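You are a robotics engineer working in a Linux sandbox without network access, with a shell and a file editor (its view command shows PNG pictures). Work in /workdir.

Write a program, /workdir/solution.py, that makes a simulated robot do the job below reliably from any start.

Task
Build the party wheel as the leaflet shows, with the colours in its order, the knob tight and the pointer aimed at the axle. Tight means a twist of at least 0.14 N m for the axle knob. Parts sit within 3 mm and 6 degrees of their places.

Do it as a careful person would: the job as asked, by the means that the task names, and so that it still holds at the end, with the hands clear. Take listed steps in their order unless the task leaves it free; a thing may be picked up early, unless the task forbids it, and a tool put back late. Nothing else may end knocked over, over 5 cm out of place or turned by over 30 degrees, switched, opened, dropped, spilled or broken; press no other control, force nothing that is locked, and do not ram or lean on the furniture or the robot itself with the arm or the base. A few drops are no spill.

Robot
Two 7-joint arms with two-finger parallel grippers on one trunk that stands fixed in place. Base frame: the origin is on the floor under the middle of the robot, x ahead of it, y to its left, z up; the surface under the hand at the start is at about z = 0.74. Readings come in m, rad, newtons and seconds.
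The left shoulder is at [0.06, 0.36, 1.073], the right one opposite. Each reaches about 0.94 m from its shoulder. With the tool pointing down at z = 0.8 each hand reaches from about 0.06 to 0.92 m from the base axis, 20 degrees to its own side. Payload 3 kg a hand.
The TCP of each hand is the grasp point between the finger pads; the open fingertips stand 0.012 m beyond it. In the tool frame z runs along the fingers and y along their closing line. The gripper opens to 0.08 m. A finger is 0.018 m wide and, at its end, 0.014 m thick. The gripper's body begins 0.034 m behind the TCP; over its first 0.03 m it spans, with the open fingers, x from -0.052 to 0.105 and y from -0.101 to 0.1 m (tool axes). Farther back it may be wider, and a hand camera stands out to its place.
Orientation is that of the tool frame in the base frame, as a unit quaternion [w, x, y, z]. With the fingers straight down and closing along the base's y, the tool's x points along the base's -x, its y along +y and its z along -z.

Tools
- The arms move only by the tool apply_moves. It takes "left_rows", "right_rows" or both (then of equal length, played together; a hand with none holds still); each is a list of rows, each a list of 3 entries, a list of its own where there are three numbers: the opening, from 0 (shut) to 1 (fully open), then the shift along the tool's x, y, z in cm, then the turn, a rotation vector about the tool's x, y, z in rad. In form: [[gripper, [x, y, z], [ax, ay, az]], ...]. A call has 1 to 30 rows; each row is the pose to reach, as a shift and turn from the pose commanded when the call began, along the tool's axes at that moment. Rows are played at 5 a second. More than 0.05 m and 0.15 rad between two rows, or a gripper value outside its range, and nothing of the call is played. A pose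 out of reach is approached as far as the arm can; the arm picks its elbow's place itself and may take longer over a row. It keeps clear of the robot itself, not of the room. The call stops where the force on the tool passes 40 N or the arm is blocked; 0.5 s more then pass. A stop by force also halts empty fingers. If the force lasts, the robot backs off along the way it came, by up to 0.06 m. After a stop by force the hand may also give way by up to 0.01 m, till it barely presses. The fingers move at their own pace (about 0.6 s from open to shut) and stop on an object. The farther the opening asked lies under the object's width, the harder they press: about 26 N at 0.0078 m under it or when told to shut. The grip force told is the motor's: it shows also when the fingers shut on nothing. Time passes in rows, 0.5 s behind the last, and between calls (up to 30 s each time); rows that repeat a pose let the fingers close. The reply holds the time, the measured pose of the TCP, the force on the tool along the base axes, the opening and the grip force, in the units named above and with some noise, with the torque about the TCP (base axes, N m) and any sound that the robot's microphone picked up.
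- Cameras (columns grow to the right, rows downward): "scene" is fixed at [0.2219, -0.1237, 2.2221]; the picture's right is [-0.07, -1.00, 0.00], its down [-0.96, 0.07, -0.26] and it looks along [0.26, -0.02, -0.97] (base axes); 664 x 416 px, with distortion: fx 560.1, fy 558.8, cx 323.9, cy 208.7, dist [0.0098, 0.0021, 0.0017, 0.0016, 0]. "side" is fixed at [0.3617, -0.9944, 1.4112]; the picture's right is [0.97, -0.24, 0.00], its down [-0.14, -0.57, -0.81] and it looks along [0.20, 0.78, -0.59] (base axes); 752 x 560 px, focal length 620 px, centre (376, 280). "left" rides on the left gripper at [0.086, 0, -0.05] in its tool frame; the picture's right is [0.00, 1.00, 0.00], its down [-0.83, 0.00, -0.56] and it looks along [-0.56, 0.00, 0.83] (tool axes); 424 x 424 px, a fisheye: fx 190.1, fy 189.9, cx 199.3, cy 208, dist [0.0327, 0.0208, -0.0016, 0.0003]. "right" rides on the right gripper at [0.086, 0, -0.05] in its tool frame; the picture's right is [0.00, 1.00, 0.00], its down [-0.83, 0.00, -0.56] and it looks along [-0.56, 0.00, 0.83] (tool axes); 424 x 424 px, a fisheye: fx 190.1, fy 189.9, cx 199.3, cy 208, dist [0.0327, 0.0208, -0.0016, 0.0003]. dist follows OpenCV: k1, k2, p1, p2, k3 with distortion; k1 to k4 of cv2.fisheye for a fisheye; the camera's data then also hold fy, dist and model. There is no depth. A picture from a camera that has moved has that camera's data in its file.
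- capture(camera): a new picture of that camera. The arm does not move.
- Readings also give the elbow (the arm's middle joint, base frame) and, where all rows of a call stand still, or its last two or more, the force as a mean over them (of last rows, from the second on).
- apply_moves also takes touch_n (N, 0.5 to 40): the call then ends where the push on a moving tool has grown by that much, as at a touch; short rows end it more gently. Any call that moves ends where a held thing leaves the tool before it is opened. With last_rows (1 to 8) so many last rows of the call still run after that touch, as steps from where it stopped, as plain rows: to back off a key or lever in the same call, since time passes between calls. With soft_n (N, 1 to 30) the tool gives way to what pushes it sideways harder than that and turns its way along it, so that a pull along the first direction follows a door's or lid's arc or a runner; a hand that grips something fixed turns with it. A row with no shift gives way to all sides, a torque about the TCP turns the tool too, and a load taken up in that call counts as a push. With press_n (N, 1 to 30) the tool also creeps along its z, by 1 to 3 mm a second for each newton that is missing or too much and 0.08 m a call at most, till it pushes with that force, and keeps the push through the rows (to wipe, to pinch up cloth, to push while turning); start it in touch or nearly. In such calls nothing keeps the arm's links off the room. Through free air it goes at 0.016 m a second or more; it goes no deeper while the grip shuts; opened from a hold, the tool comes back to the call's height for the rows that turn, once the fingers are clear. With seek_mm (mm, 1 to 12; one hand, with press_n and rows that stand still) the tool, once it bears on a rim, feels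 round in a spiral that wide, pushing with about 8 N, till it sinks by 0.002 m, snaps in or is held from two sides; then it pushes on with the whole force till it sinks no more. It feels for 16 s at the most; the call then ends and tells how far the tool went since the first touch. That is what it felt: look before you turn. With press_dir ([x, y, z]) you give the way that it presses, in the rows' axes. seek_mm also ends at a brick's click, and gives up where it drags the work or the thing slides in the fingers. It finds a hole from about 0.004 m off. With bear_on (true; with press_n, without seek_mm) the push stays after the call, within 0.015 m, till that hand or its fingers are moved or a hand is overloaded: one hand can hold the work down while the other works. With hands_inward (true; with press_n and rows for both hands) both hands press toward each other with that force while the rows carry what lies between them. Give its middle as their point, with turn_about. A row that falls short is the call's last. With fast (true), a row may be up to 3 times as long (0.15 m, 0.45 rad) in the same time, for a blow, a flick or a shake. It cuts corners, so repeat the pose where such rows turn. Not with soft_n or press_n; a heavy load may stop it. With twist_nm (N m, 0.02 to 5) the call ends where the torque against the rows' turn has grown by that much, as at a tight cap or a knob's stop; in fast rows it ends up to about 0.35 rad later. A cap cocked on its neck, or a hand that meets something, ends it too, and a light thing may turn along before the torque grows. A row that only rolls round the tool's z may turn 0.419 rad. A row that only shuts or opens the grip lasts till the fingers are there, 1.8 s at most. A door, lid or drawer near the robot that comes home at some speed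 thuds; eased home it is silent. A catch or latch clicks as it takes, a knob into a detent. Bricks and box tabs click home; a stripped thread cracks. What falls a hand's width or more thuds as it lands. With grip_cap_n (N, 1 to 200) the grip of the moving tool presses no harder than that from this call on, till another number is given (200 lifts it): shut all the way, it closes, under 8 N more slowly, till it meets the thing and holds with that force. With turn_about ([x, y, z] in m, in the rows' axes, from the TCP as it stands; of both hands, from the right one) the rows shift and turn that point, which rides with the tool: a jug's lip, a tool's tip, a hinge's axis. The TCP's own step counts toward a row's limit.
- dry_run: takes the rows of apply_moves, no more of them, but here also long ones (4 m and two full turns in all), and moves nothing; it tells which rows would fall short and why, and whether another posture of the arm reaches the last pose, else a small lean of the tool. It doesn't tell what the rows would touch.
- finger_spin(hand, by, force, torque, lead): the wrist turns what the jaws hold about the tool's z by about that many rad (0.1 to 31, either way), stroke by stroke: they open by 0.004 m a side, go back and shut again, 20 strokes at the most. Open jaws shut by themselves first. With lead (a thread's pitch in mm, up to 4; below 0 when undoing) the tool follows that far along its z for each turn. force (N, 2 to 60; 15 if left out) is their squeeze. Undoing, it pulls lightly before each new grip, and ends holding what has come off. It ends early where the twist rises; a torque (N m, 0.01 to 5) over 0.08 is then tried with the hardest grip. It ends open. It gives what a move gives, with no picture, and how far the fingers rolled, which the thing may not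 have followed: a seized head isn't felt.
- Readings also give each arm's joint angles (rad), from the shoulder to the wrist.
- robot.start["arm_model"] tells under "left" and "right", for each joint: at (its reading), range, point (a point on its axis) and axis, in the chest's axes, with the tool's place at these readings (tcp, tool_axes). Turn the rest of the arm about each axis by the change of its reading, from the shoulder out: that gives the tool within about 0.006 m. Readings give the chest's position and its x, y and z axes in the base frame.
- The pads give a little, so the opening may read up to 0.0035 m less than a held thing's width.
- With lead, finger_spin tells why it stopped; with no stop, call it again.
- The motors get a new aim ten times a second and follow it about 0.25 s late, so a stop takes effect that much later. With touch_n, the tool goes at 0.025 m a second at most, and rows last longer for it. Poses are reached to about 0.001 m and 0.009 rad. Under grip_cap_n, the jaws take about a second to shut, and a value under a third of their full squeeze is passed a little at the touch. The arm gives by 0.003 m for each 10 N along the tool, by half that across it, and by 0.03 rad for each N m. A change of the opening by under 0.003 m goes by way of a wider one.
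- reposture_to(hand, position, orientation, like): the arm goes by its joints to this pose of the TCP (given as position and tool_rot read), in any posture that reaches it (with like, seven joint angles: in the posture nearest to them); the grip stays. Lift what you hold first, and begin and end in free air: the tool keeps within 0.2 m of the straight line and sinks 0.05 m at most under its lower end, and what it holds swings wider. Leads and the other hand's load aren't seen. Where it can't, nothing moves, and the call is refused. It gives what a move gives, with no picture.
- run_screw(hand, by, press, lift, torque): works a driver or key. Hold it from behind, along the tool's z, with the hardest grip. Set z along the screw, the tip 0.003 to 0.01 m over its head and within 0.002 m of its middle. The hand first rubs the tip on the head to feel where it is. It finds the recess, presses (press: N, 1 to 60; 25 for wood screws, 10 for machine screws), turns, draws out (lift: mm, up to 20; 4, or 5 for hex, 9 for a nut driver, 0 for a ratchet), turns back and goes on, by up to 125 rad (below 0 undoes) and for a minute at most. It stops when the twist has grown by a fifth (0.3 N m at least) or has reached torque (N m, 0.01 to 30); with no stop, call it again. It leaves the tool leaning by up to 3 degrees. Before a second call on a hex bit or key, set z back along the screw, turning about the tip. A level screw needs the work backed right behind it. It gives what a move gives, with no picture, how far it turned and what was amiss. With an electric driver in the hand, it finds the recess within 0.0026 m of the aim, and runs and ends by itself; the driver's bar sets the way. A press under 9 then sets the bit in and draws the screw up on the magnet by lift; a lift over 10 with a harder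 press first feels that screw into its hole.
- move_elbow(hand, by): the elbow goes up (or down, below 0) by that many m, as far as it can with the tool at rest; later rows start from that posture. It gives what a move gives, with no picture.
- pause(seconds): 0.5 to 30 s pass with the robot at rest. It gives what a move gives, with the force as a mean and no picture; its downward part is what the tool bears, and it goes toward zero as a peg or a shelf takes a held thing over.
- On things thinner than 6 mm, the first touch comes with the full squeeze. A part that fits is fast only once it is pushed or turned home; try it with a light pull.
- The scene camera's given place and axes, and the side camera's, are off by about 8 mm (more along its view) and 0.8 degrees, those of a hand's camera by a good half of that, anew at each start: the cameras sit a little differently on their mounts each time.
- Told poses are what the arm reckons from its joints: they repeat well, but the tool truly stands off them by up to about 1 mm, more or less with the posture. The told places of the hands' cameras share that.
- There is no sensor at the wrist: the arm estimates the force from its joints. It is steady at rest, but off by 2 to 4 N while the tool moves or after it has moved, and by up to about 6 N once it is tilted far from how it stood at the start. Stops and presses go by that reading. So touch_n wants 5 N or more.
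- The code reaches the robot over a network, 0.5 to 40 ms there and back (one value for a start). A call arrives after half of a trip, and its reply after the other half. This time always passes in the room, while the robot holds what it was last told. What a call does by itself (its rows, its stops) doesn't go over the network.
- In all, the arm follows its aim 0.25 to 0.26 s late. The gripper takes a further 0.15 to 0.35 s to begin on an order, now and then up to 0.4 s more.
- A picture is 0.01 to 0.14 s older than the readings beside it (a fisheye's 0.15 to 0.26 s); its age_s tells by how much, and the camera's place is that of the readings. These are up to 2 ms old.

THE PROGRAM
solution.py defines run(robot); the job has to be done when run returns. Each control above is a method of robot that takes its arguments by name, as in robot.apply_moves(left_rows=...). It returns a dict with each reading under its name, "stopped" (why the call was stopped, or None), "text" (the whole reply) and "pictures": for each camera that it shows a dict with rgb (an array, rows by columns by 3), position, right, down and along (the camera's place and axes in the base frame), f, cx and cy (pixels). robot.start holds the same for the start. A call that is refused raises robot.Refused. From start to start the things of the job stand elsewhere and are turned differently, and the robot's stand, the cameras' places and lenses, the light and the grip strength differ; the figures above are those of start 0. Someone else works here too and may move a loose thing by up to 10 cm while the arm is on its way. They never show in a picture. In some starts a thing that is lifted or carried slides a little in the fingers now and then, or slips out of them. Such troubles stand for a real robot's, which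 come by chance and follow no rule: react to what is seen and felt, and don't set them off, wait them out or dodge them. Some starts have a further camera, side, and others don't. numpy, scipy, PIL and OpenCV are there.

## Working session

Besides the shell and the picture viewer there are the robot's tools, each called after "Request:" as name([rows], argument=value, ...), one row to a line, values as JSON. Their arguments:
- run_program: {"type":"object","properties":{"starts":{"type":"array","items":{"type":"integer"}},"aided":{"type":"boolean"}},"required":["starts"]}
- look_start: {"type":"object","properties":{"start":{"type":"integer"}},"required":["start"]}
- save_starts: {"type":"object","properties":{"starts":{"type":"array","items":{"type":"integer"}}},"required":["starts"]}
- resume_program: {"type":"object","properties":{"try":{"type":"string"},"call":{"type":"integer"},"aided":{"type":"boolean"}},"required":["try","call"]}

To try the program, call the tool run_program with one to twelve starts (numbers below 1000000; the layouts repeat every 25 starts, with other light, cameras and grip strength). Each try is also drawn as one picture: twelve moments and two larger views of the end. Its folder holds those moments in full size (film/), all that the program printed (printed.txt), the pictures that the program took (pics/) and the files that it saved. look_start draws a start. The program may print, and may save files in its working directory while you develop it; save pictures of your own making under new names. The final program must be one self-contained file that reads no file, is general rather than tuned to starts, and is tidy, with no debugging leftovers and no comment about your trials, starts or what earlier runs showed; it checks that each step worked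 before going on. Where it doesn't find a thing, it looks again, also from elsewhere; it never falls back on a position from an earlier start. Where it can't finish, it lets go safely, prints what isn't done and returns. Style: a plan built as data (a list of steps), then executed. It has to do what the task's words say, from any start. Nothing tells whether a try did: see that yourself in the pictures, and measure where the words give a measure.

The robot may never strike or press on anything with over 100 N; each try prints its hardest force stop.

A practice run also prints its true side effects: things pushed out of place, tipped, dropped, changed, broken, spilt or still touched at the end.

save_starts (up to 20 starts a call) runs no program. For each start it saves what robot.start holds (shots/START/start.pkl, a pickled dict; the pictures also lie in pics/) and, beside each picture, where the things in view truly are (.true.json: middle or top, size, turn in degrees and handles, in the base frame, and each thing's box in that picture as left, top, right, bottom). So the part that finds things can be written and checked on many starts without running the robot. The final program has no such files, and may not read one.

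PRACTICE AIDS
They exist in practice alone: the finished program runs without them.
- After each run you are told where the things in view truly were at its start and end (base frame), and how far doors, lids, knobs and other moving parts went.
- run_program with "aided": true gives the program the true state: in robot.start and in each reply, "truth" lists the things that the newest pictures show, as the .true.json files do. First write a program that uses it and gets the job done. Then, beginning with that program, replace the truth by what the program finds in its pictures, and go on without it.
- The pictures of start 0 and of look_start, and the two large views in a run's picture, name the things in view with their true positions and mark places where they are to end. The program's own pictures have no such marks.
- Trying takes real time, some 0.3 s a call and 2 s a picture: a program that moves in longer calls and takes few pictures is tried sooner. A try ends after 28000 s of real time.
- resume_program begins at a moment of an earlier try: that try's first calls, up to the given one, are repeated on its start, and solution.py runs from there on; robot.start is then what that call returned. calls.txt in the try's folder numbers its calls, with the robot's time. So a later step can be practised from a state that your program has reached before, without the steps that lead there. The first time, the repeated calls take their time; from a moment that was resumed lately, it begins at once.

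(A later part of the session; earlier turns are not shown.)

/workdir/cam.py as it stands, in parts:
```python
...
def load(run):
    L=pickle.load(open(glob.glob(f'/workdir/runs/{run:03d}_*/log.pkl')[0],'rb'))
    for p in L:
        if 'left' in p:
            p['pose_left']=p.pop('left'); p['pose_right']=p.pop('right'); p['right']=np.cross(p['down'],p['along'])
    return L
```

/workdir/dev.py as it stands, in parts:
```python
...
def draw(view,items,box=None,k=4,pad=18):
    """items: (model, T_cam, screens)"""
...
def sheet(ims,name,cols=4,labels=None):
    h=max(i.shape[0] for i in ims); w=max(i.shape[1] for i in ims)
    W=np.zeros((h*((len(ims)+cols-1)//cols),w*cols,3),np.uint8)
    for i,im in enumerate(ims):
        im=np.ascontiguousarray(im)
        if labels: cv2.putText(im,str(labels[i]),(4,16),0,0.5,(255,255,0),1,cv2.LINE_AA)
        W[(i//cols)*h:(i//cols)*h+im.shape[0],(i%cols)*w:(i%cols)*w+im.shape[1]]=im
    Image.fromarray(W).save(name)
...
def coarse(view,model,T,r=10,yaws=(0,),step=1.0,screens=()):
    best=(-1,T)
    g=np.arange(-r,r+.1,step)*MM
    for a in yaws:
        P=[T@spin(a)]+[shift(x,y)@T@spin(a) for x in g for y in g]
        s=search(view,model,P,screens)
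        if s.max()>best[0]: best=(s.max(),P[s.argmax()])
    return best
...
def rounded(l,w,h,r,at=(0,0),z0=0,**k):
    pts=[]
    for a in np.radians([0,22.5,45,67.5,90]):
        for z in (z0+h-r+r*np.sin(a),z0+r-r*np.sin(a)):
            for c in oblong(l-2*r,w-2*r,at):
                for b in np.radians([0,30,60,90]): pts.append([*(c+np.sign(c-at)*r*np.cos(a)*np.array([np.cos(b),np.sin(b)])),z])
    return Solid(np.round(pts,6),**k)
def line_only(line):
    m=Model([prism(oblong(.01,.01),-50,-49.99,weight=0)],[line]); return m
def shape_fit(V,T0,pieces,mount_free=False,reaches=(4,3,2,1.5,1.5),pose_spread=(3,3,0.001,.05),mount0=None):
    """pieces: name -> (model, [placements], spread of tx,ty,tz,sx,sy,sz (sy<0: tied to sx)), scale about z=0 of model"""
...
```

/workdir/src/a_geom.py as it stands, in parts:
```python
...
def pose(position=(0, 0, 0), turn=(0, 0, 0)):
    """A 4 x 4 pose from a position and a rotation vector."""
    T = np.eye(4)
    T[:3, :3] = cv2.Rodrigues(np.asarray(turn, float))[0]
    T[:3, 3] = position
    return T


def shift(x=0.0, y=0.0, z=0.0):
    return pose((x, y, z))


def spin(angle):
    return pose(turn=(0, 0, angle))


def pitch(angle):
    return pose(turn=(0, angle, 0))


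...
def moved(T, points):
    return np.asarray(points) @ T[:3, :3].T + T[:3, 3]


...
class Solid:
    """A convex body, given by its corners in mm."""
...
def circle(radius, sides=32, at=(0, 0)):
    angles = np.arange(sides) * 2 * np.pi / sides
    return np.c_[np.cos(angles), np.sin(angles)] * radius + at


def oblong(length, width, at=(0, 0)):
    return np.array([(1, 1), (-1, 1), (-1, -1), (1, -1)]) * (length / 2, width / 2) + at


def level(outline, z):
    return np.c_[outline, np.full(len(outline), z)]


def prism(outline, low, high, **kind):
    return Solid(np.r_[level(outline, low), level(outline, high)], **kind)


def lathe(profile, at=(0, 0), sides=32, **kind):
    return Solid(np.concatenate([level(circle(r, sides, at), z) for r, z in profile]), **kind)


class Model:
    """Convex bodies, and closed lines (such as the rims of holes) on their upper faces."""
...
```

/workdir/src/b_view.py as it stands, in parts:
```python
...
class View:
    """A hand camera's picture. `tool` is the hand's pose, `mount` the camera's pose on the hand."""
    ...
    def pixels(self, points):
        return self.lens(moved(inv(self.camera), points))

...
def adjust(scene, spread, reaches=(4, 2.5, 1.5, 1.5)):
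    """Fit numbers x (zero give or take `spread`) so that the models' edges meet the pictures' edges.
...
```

View /workdir/v/a.png

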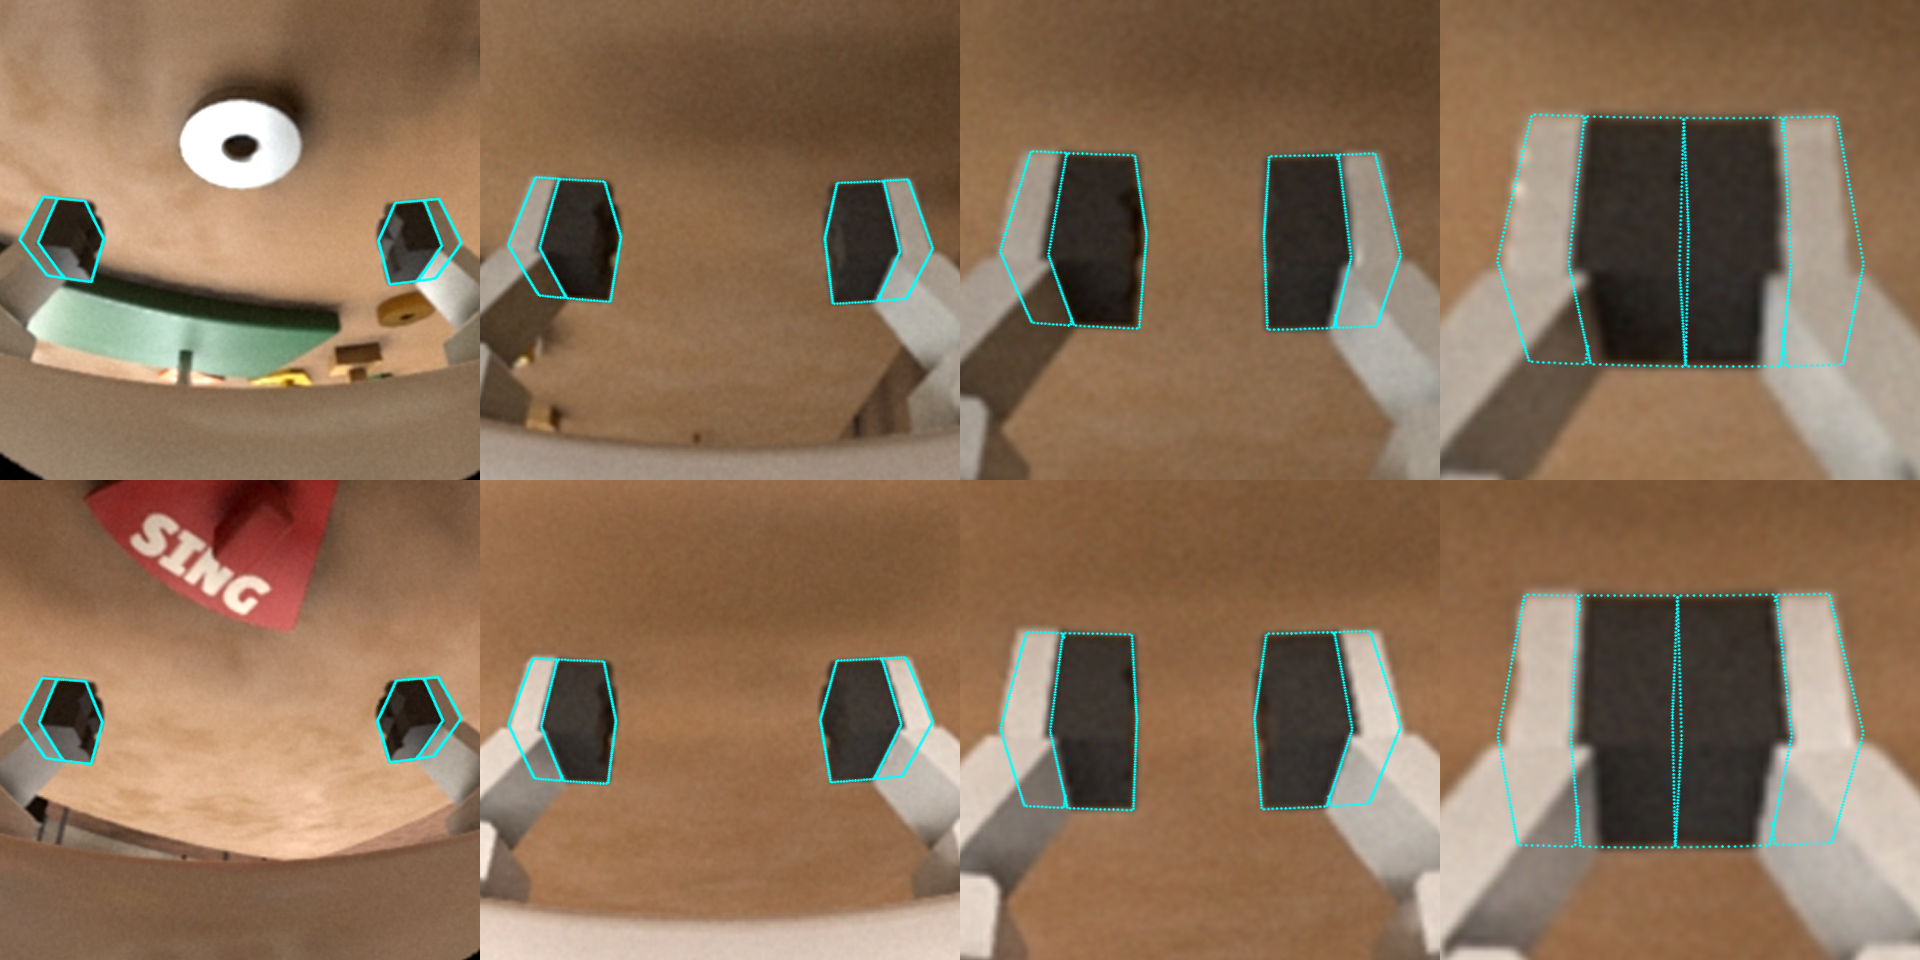

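```bash
cd /workdir; cat > t4.py <<'E'
from dev import *
L=load(5)
ML,MR,TD=pickle.load(open('m10b.pkl','rb'))
Wd={24:.04,25:.016,26:0,41:.04,42:.016,43:0}
V=[View(p,Wd.get(i,0.08),ML if p['cam']=='left' else MR) for i,p in enumerate(L)]
ims=[]
for i in (43,42,41,33):
  for s in (1,-1):
    v=V[i]; r=0.1
    Y,Z=np.meshgrid(np.arange(-5,35,r),np.arange(20,-40,-r))
    P=np.dstack([np.full_like(Y,8.75),s*(Y+v.width*500),Z])*MM
    im=np.clip(cv2.remap(v.rgb,v.pixels(moved(v.tool,P)).astype(np.float32),None,cv2.INTER_CUBIC)*1.4,0,255).astype(np.uint8)
    o=im.copy()
    for k in range(0,600,50): cv2.line(o,(k,0),(k,600),(255,0,0) if k==50 else (0,255,255)); cv2.line(o,(0,k),(400,k),(255,0,0) if k==200 else (0,255,255))
    ims.append(cv2.addWeighted(im,.7,o,.3,0))
sheet(ims,'v/a.png')
E
time python3 t4.py
```

```text
real	0m2.655s
user	0m2.287s
sys	0m0.576s
```

View /workdir/v/a.png

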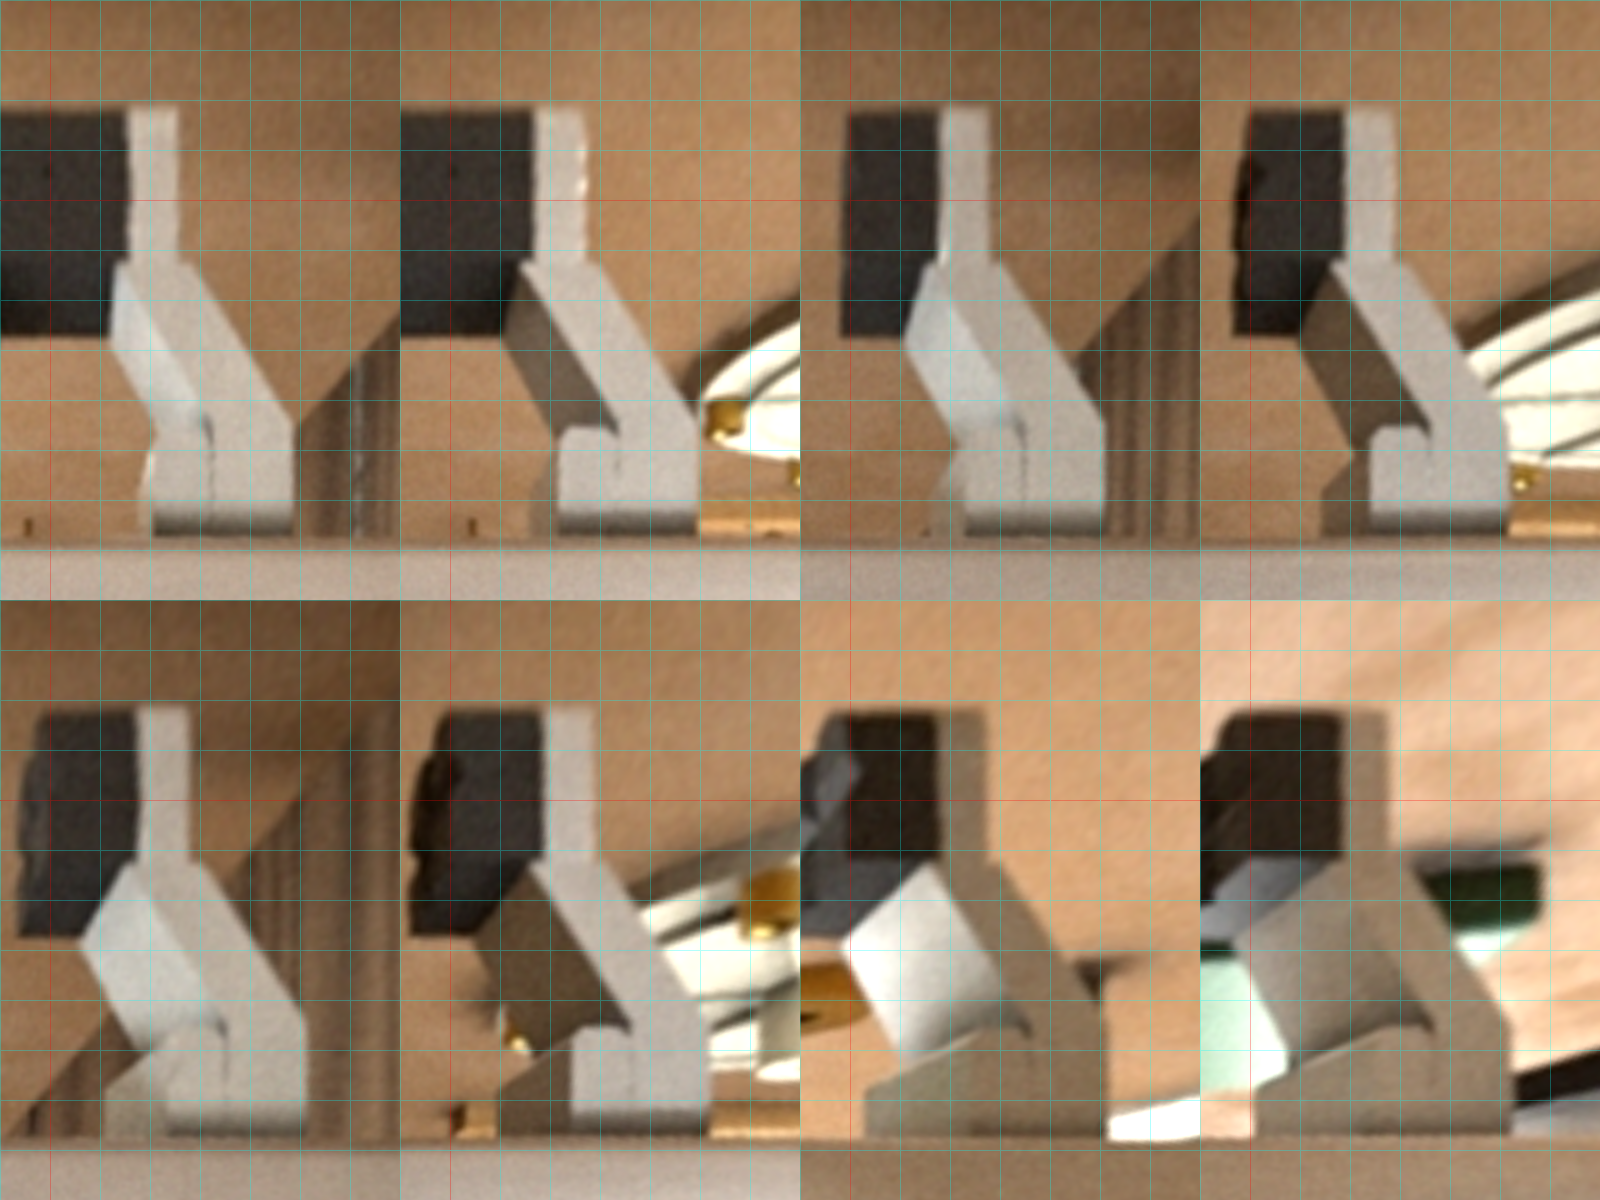

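```bash
cd /workdir; cat > src/a_hand.py <<'E'


# ---------------------------------------------------------------- the hand

def slab(side_view, half_depth, **kind):
    """A body of the hand from its (y, z) outline in the tool frame."""
    return Solid([(x, y, z) for x in (-half_depth, half_depth) for y, z in side_view], **kind)


NOMINAL_MOUNT = shift(0.086, 0, -0.0513) @ pitch(-0.5974) @ spin(np.pi / 2)
FINGER = Model([slab([(0, 10.5), (8.8, 10.5), (0, -5), (8.8, -5)], 8.75, creases=0),
                slab([(8.8, 10.5), (13.8, 10.5), (8.8, -5), (13.8, -5)], 8.75, creases=0),
                slab([(7.3, -5), (15, -5), (17.3, -20.5), (25.3, -20.5)], 8.75, creases=0),
                slab([(11.5, -21), (25.3, -21), (11.5, -33), (25.3, -33)], 8.75, weight=0)], spacing=0.6)


def finger_poses(width):
    return [np.diag([1, side, 1, 1.0]) @ shift(y=width / 2) for side in (1, -1)]
E
cat > t5.py <<'E'
from dev import *
L=load(5)
ML,MR,TD=pickle.load(open('m10b.pkl','rb'))
Wd={24:.04,25:.016,26:0,41:.04,42:.016,43:0}
V=[View(p,Wd.get(i,0.08),ML if p['cam']=='left' else MR) for i,p in enumerate(L)]
I=np.eye(4); ims=[]
def go(name,idx,T0,P,yaws=(0,),show=2,**k):
    print(name)
    m=Model([s for n in P for s in P[n][0].solids if s.weight]) if k.pop('init',1) else None
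    T0=coarse(V[idx[0]],m,T0,8,np.radians(yaws))[1]
    T,M,E=shape_fit([V[i] for i in idx],T0,P,**k)
    ims.extend(draw(V[idx[i]],E[i],k=384,pad=8) for i in range(show)); return T
arc=[(79*np.cos(a),79*np.sin(a)) for a in np.linspace(-1,1,9)*np.radians(28)]
w=np.array(arc+[(19,7.8),(19,-7.8)])-(49,0)
go('wedge',[9,11,12,10],pose((0.496,-0.453,0.74),(0,0,np.pi)),{'w':(Model([prism(w,0,6)]),[I],[0,0,0,.03,.03,.3]),'tab':(Model([prism(oblong(20,10,(-1,0)),6,22,creases=1)]),[I],[2,0,0,.1,.1,.1])},range(-4,5),show=3)
p=np.array([(-22,9),(-22,-9),(8,9),(8,-9),(42,0)])
go('pointer',[17,18,19,20],pose((0.765,-0.2335,0.74),(0,0,0)),{'p':(Model([prism(p,0,8,creases=.3)]),[I],[2,0,0,.05,.1,.3]),'h':(line_only(level(oblong(8.4,8.4),0)),[shift(z=.008)],[0,0,2,.1,-1,0])},range(110,130),show=2)
go('post',[13,14,15,16],pose((0.651,-0.2145,0.74),(0,0,0)),{'b':(Model([prism(oblong(40,40),0,15,creases=1)]),[I],[0,0,0,.05,-1,.2]),'p':(Model([prism(oblong(16,16),15,65,creases=1)]),[I],[0.3,0.3,0,.05,-1,.05]),'t':(Model([prism(oblong(8,8),65,75,creases=1)]),[I],[0.3,0.3,0,.1,-1,.03])},range(-4,12,2),show=4)
go('knob',[22,21,23],pose((0.72,-0.09,0.74),(0,0,0)),{'k':(Model([lathe([(15,0),(15,15),(11,17.5),(5,19)],creases=0)]),[I],[0,0,0,.1,-1,.2])},show=3)
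go('peg',[36,37,38],pose((0.62,0.087,0.74),(0,0,0)),{'h':(Model([lathe([(6,11),(6,27),(5.2,30),(3,32.2),(0.1,33)],creases=0)]),[I],[0,0,1,.1,-1,.05]),'s':(Model([lathe([(3,0),(3,11)],creases=0)]),[I],[0,0,0,.1,-1,0])},show=3)
go('washer',[33,34,35],pose((0.543,0.049,0.74),(0,0,0)),{'h':(Model([lathe([(19,0),(19,8)],creases=1)]),[I],[0,0,0,.1,-1,.2]),'s':(line_only(level(circle(5.2),0)),[shift(z=.008)],[0,0,2,.1,-1,0])})
go('ring',[22,21,16],pose((0.661,-0.105,0.74),(0,0,0)),{'h':(Model([lathe([(20,0),(20,10)],creases=1)]),[I],[0,0,0,.1,-1,.2]),'s':(line_only(level(circle(5.2),0)),[shift(z=.010)],[0,0,2,.1,-1,0])})
sheet(ims,'v/a.png',5)
E
time python3 t5.py
```

```text
wedge
pose [ 496.05 -453.06  740.  ] 179.7 mount [-3.14  1.26  5.29] [-0.18  -0.101 -0.117] support 0.494
   w min [-30.9  -37.42  -0.  ] max [30.9  37.42  4.13] size [61.81 74.84  4.13] mid [0.   0.   2.07]
   tab min [-10.62  -4.83   5.42] max [11.26  4.83 19.87] size [21.88  9.66 14.45] mid [ 0.32  0.   12.64]
pointer
pose [ 768.21 -241.95  740.  ] 122.07 mount [-3.14  1.26  5.29] [-0.18  -0.101 -0.117] support 0.077
   p min [-23.58  -9.     0.  ] max [43.55  9.    7.78] size [67.13 18.    7.78] mid [9.99 0.   3.89]
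   h min [-4.17 -4.17  7.9 ] max [4.17 4.17 7.9 ] size [8.33 8.33 0.  ] mid [0.  0.  7.9]
post
pose [ 655.39 -214.64  740.  ] 5.2 mount [-3.14  1.26  5.29] [-0.18  -0.101 -0.117] support 0.424
   b min [-20.1 -20.1  -0. ] max [20.1  20.1  15.11] size [40.19 40.19 15.11] mid [0.   0.   7.56]
   p min [-7.68 -7.48 13.97] max [ 7.58  7.79 60.54] size [15.27 15.27 46.57] mid [-0.05  0.16 37.26]
   t min [-3.85 -3.69 63.37] max [ 3.82  3.98 73.12] size [7.67 7.67 9.75] mid [-0.02  0.15 68.25]
knob
pose [731.85 -92.29 740.  ] 0.69 mount [-3.14  1.26  5.29] [-0.18  -0.101 -0.117] support 0.57
   k min [-14.63 -14.63   0.  ] max [14.63 14.63 18.73] size [29.26 29.26 18.73] mid [0.   0.   9.37]
peg
pose [619.81  87.09 740.  ] -0.1 mount [ 3.11 -0.12  4.46] [-0.091  0.453 -0.084] support 0.442
   h min [-5.74 -5.74 10.95] max [ 5.74  5.74 32.1 ] size [11.49 11.49 21.15] mid [ 0.    0.   21.52]
   s min [-2.73 -2.73  0.  ] max [ 2.73  2.73 11.  ] size [ 5.45  5.45 11.  ] mid [0.  0.  5.5]
washer
pose [543.52  49.95 740.  ] 0.6 mount [ 3.11 -0.12  4.46] [-0.091  0.453 -0.084] support 0.691
   h min [-19.05 -19.05  -0.  ] max [19.05 19.05  7.79] size [38.1  38.1   7.79] mid [0.  0.  3.9]
   s min [-5.27 -5.27  7.06] max [5.27 5.27 7.06] size [10.54 10.54  0.  ] mid [0.   0.   7.06]
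ring
pose [ 660.81 -105.61  740.  ] -1.25 mount [-3.14  1.26  5.29] [-0.18  -0.101 -0.117] support 0.623
   h min [-19.9 -19.9  -0. ] max [19.9 19.9  7.2] size [39.79 39.79  7.2 ] mid [0.  0.  3.6]
   s min [-5.26 -5.26  7.36] max [5.26 5.26 7.36] size [10.52 10.52  0.  ] mid [0.   0.   7.36]
real	0m5.115s
user	0m4.913s
sys	0m0.632s
```

View /workdir/v/a.png

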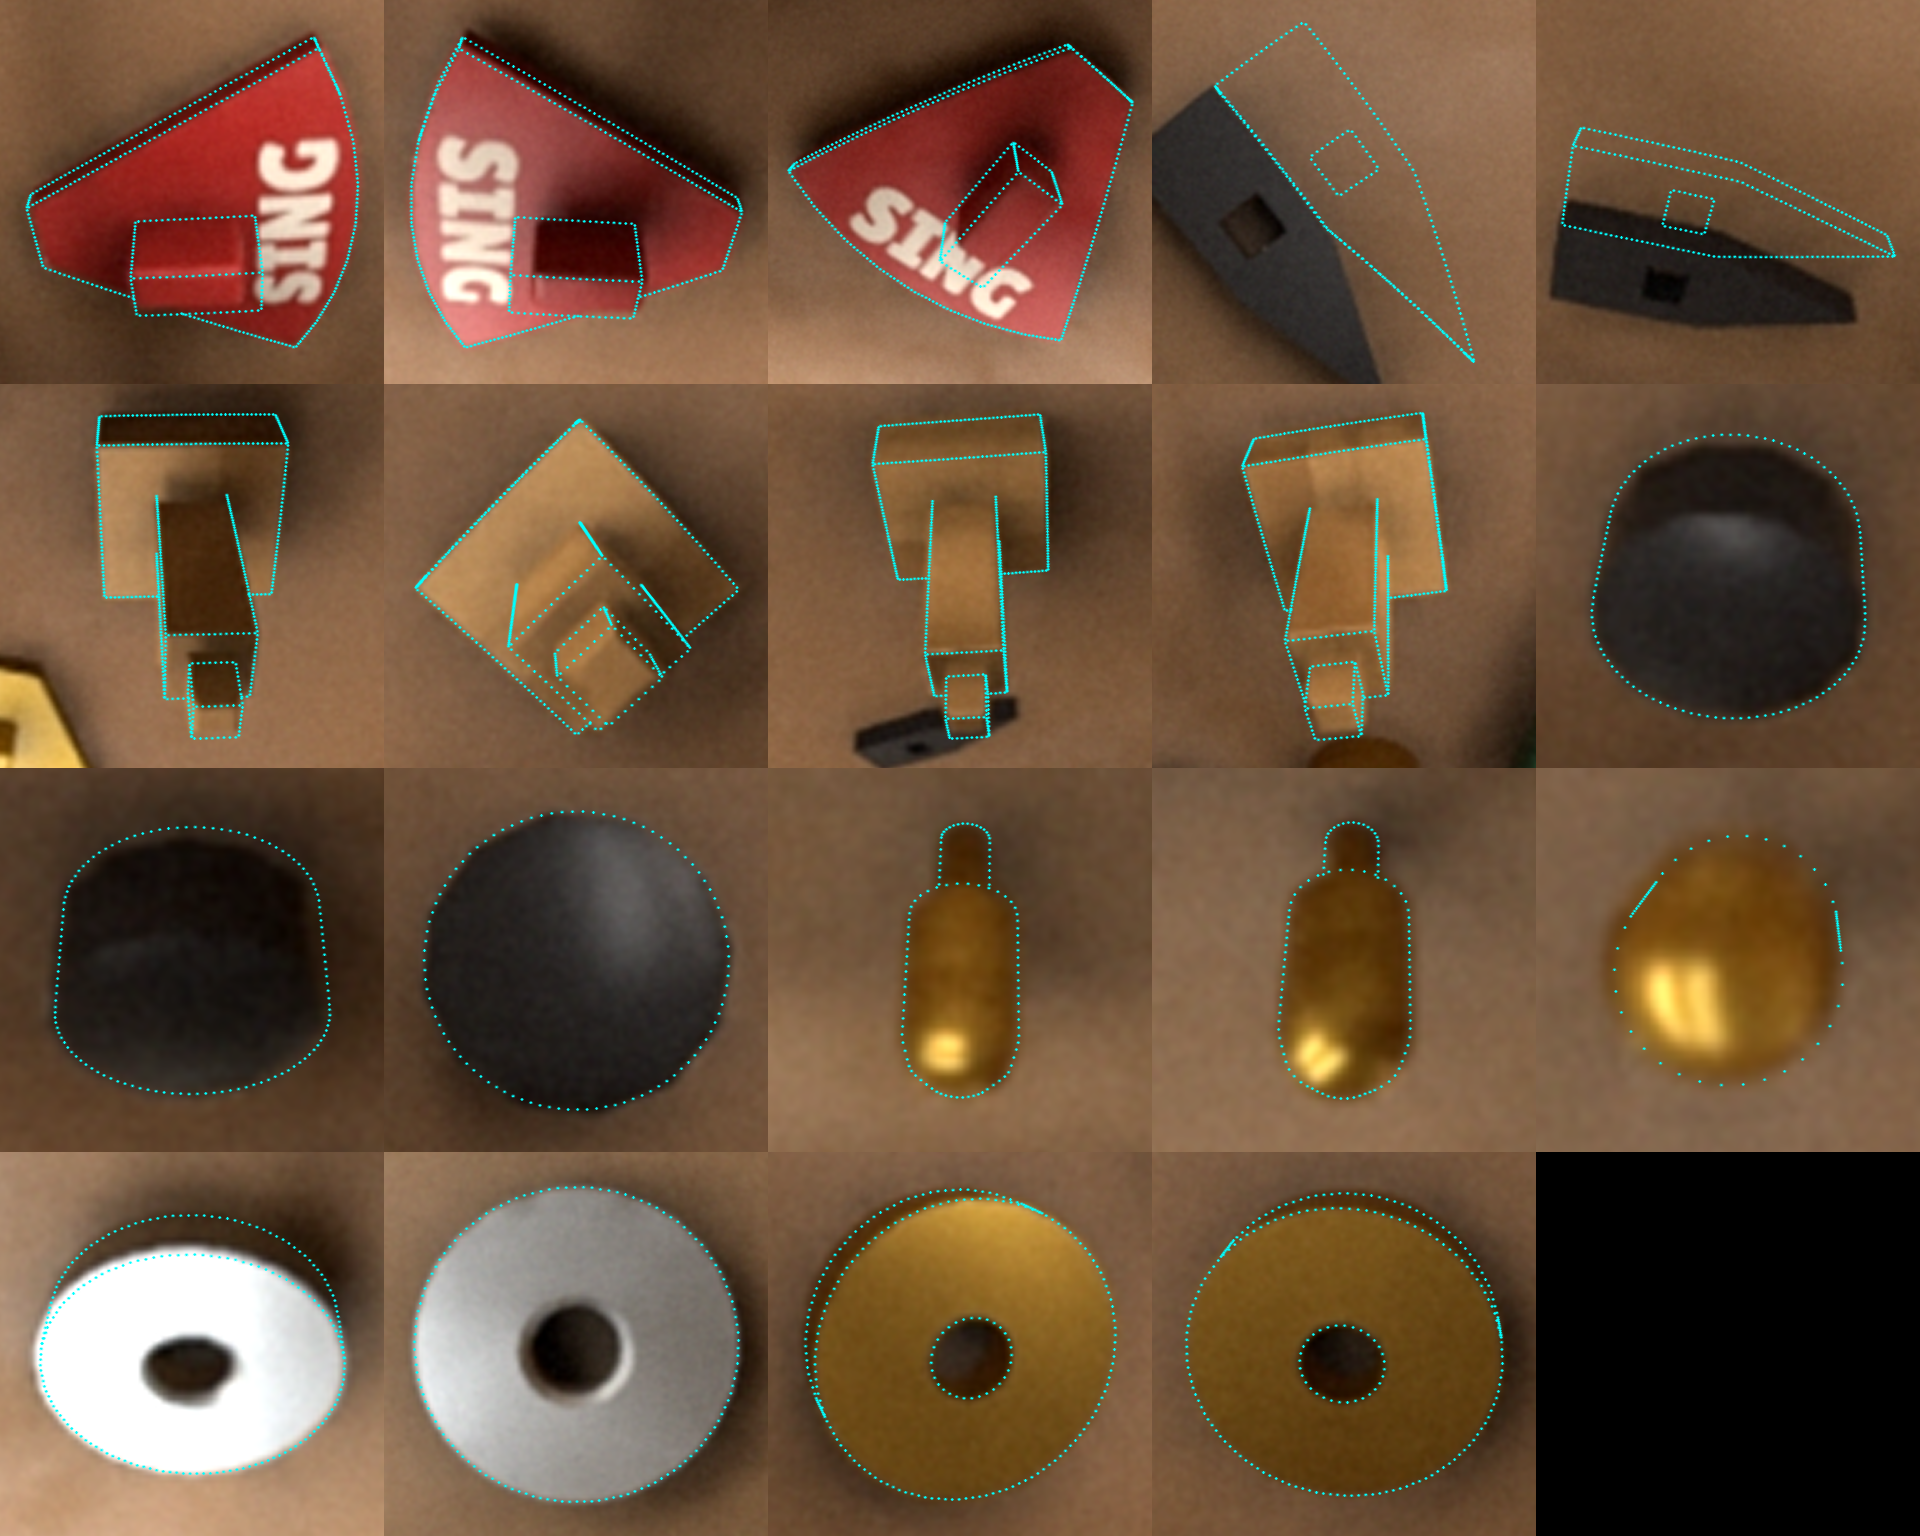

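```bash
cd /workdir; python3 - <<'E'
s=open('src/a_hand.py').read()
s=s.replace('10.5','9.2').replace(', -5)',', -6.3)').replace('-20.5','-22').replace('-21)','-22.5)')
open('src/a_hand.py','w').write(s)
E
cat > t6.py <<'E'
from dev import *
L=load(5)
ML,MR,TD=pickle.load(open('m10b.pkl','rb'))
MR=shift(z=-.0023)@MR
Wd={24:.04,25:.016,26:0,41:.04,42:.016,43:0}
V=[View(p,Wd.get(i,0.08),ML if p['cam']=='left' else MR) for i,p in enumerate(L)]
for M,idx in((ML,(33,34,41,42)),(MR,(12,11,24,25))):
    def scene(x): return [(V[i],FINGER,inv(shift(*x)@M)@f,()) for i in idx for f in finger_poses(V[i].width)]
    x,s=adjust(scene,[.003]*3); print('finger says',x*1000,np.mean(s))
I=np.eye(4); ims=[]
def go(name,idx,T0,P,yaws=(0,),show=2,**k):
    print(name)
    m=Model([s for n in P for s in P[n][0].solids if s.weight])
    T0=coarse(V[idx[0]],m,T0,8,np.radians(yaws))[1]
    T,M,E=shape_fit([V[i] for i in idx],T0,P,**k)
    ims.extend(draw(V[idx[i]],E[i],k=384,pad=8) for i in range(show)); return T
P={'board':(Model([rounded(230,150,18,3)],spacing=2),[I],[0,0,0,.01,.01,.1]),'sock':(Model([prism(oblong(24,24,(96,0)),18,32,creases=1)]),[I],[3,1,0,.1,-1,.1]),'hole':(line_only(level(oblong(10.3,10.3),0)),[shift(.096,0,.032)],[3,1,3,.1,-1,0]),
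 'axle':(Model([lathe([(4.9,18),(4.9,72)],at=(-30,0))]),[I],[3,1,0,.05,-1,.1]),'stud':(Model([lathe([(3,72),(3,81)],at=(-30,0))]),[I],[3,1,0,.05,-1,.02])}
go('plinth',[5,7,0,1,2,3,4,6,8],pose((0.48337,-0.14475,0.74),(0,0,np.radians(164.5))),P)
arc=[(79*np.cos(a),79*np.sin(a)) for a in np.linspace(-1,1,9)*np.radians(28)]
w=np.array(arc+[(18,7.8),(18,-7.8)])-(48.5,0)
go('wedge',[9,11,12,10],pose((0.496,-0.453,0.74),(0,0,np.pi)),{'w':(Model([prism(w,0,6)]),[I],[0,0,0,.03,.03,.3]),'tab':(Model([prism(oblong(18,9,(-2,0)),6,22,creases=1)]),[I],[2,0,0,.1,.1,.1])},range(-4,5),show=3,reaches=(2,1.5,1.5))
p=np.array([(-22,9),(-22,-9),(8,9),(8,-9),(42,0)])
go('pointer',[17,18,19,20],pose((0.782,-0.232,0.74),(0,0,0)),{'p':(Model([prism(p,0,8,creases=.3)]),[I],[2,0,0,.05,.1,.3]),'h':(line_only(level(oblong(8.4,8.4),0)),[shift(z=.008)],[0,0,2,.1,-1,0])},range(110,130),show=4)
go('post',[13,14,15,16],pose((0.655,-0.2145,0.74),(0,0,0)),{'b':(Model([prism(oblong(40,40),0,17,creases=1)]),[I],[0,0,0,.05,-1,.2]),'p':(Model([prism(oblong(16,16),17,63,creases=1)]),[I],[0.3,0.3,0,.05,-1,.05]),'t':(Model([prism(oblong(8,8),63,75,creases=1)]),[I],[0.3,0.3,0,.1,-1,.03])},range(-4,12,2),show=3)
go('knob',[22,21,23],pose((0.73,-0.09,0.74),(0,0,0)),{'k':(Model([lathe([(15,0),(15,16),(11,18.3),(5,20)],creases=0.5)]),[I],[0,0,0,.1,-1,.2])},show=2)
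go('ring',[22,21,16],pose((0.661,-0.105,0.74),(0,0,0)),{'h':(Model([lathe([(20,0),(20,10)],creases=1)]),[I],[0,0,0,.1,-1,.2]),'s':(line_only(level(circle(5.2),0)),[shift(z=.010)],[0,0,2,.1,-1,0])},show=0)
sheet(ims,'v/a.png',5)
E
time python3 t6.py
```

```text
finger says [-0.431  0.194  0.333] 0.5750883727235762
finger says [-0.983 -0.101 -0.14 ] 0.5964933182865969
plinth
pose [ 483.39 -144.76  740.  ] 164.51 mount [-3.14  2.55  3.39] [-0.18  -0.101 -0.117] support 0.531
   board min [-114.79  -74.36    0.  ] max [114.79  74.36  17.6 ] size [229.57 148.72  17.6 ] mid [0.  0.  8.8]
   sock min [ 84.12 -12.17  17.91] max [108.31  12.02  31.84] size [24.19 24.19 13.93] mid [96.22 -0.08 24.87]
   hole min [91.15 -5.16 31.83] max [101.37   5.07  31.83] size [10.22 10.22  0.  ] mid [96.26 -0.04 31.83]
   axle min [-35.47  -5.07  18.11] max [-25.85   4.55  72.43] size [ 9.62  9.62 54.32] mid [-30.66  -0.26  45.27]
   stud min [-33.21  -3.29  69.96] max [-27.29   2.64  78.71] size [5.92 5.92 8.75] mid [-30.25  -0.33  74.33]
wedge
pose [ 495.49 -453.45  740.  ] 179.68 mount [-3.14  2.55  3.39] [-0.18  -0.101 -0.117] support 0.522
   w min [-30.33 -37.     0.  ] max [30.33 37.    6.52] size [60.66 74.    6.52] mid [0.   0.   3.26]
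   tab min [-11.31  -4.31   5.76] max [ 7.17  4.31 21.13] size [18.48  8.62 15.37] mid [-2.07  0.   13.45]
pointer
pose [ 785.08 -232.66  740.  ] 122.14 mount [-3.14  2.55  3.39] [-0.18  -0.101 -0.117] support 0.284
   p min [-23.05 -10.     0.  ] max [45.4  10.    9.88] size [68.45 20.01  9.88] mid [11.18  0.    4.94]
   h min [-4.2 -4.2  8. ] max [4.2 4.2 8. ] size [8.4 8.4 0. ] mid [0. 0. 8.]
post
pose [ 655.38 -214.66  740.  ] 5.23 mount [-3.14  2.55  3.39] [-0.18  -0.101 -0.117] support 0.434
   b min [-20.08 -20.08   0.  ] max [20.08 20.08 17.42] size [40.15 40.15 17.42] mid [0.   0.   8.71]
   p min [-7.68 -7.45 16.95] max [ 7.58  7.81 62.82] size [15.26 15.26 45.87] mid [-0.05  0.18 39.89]
   t min [-3.82 -3.64 63.29] max [ 3.86  4.04 75.35] size [ 7.68  7.68 12.06] mid [ 0.02  0.2  69.32]
knob
pose [731.84 -92.27 740.  ] 0.41 mount [-3.14  2.55  3.39] [-0.18  -0.101 -0.117] support 0.502
   k min [-14.72 -14.72  -0.  ] max [14.72 14.72 21.15] size [29.45 29.45 21.15] mid [ 0.    0.   10.58]
ring
pose [ 660.83 -105.58  740.  ] -1.09 mount [-3.14  2.55  3.39] [-0.18  -0.101 -0.117] support 0.632
   h min [-19.88 -19.88   0.  ] max [19.88 19.88  9.5 ] size [39.75 39.75  9.5 ] mid [0.   0.   4.75]
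   s min [-5.27 -5.27  9.61] max [5.27 5.27 9.61] size [10.53 10.53  0.  ] mid [0.   0.   9.61]
real	0m5.662s
user	0m6.116s
sys	0m0.523s
```

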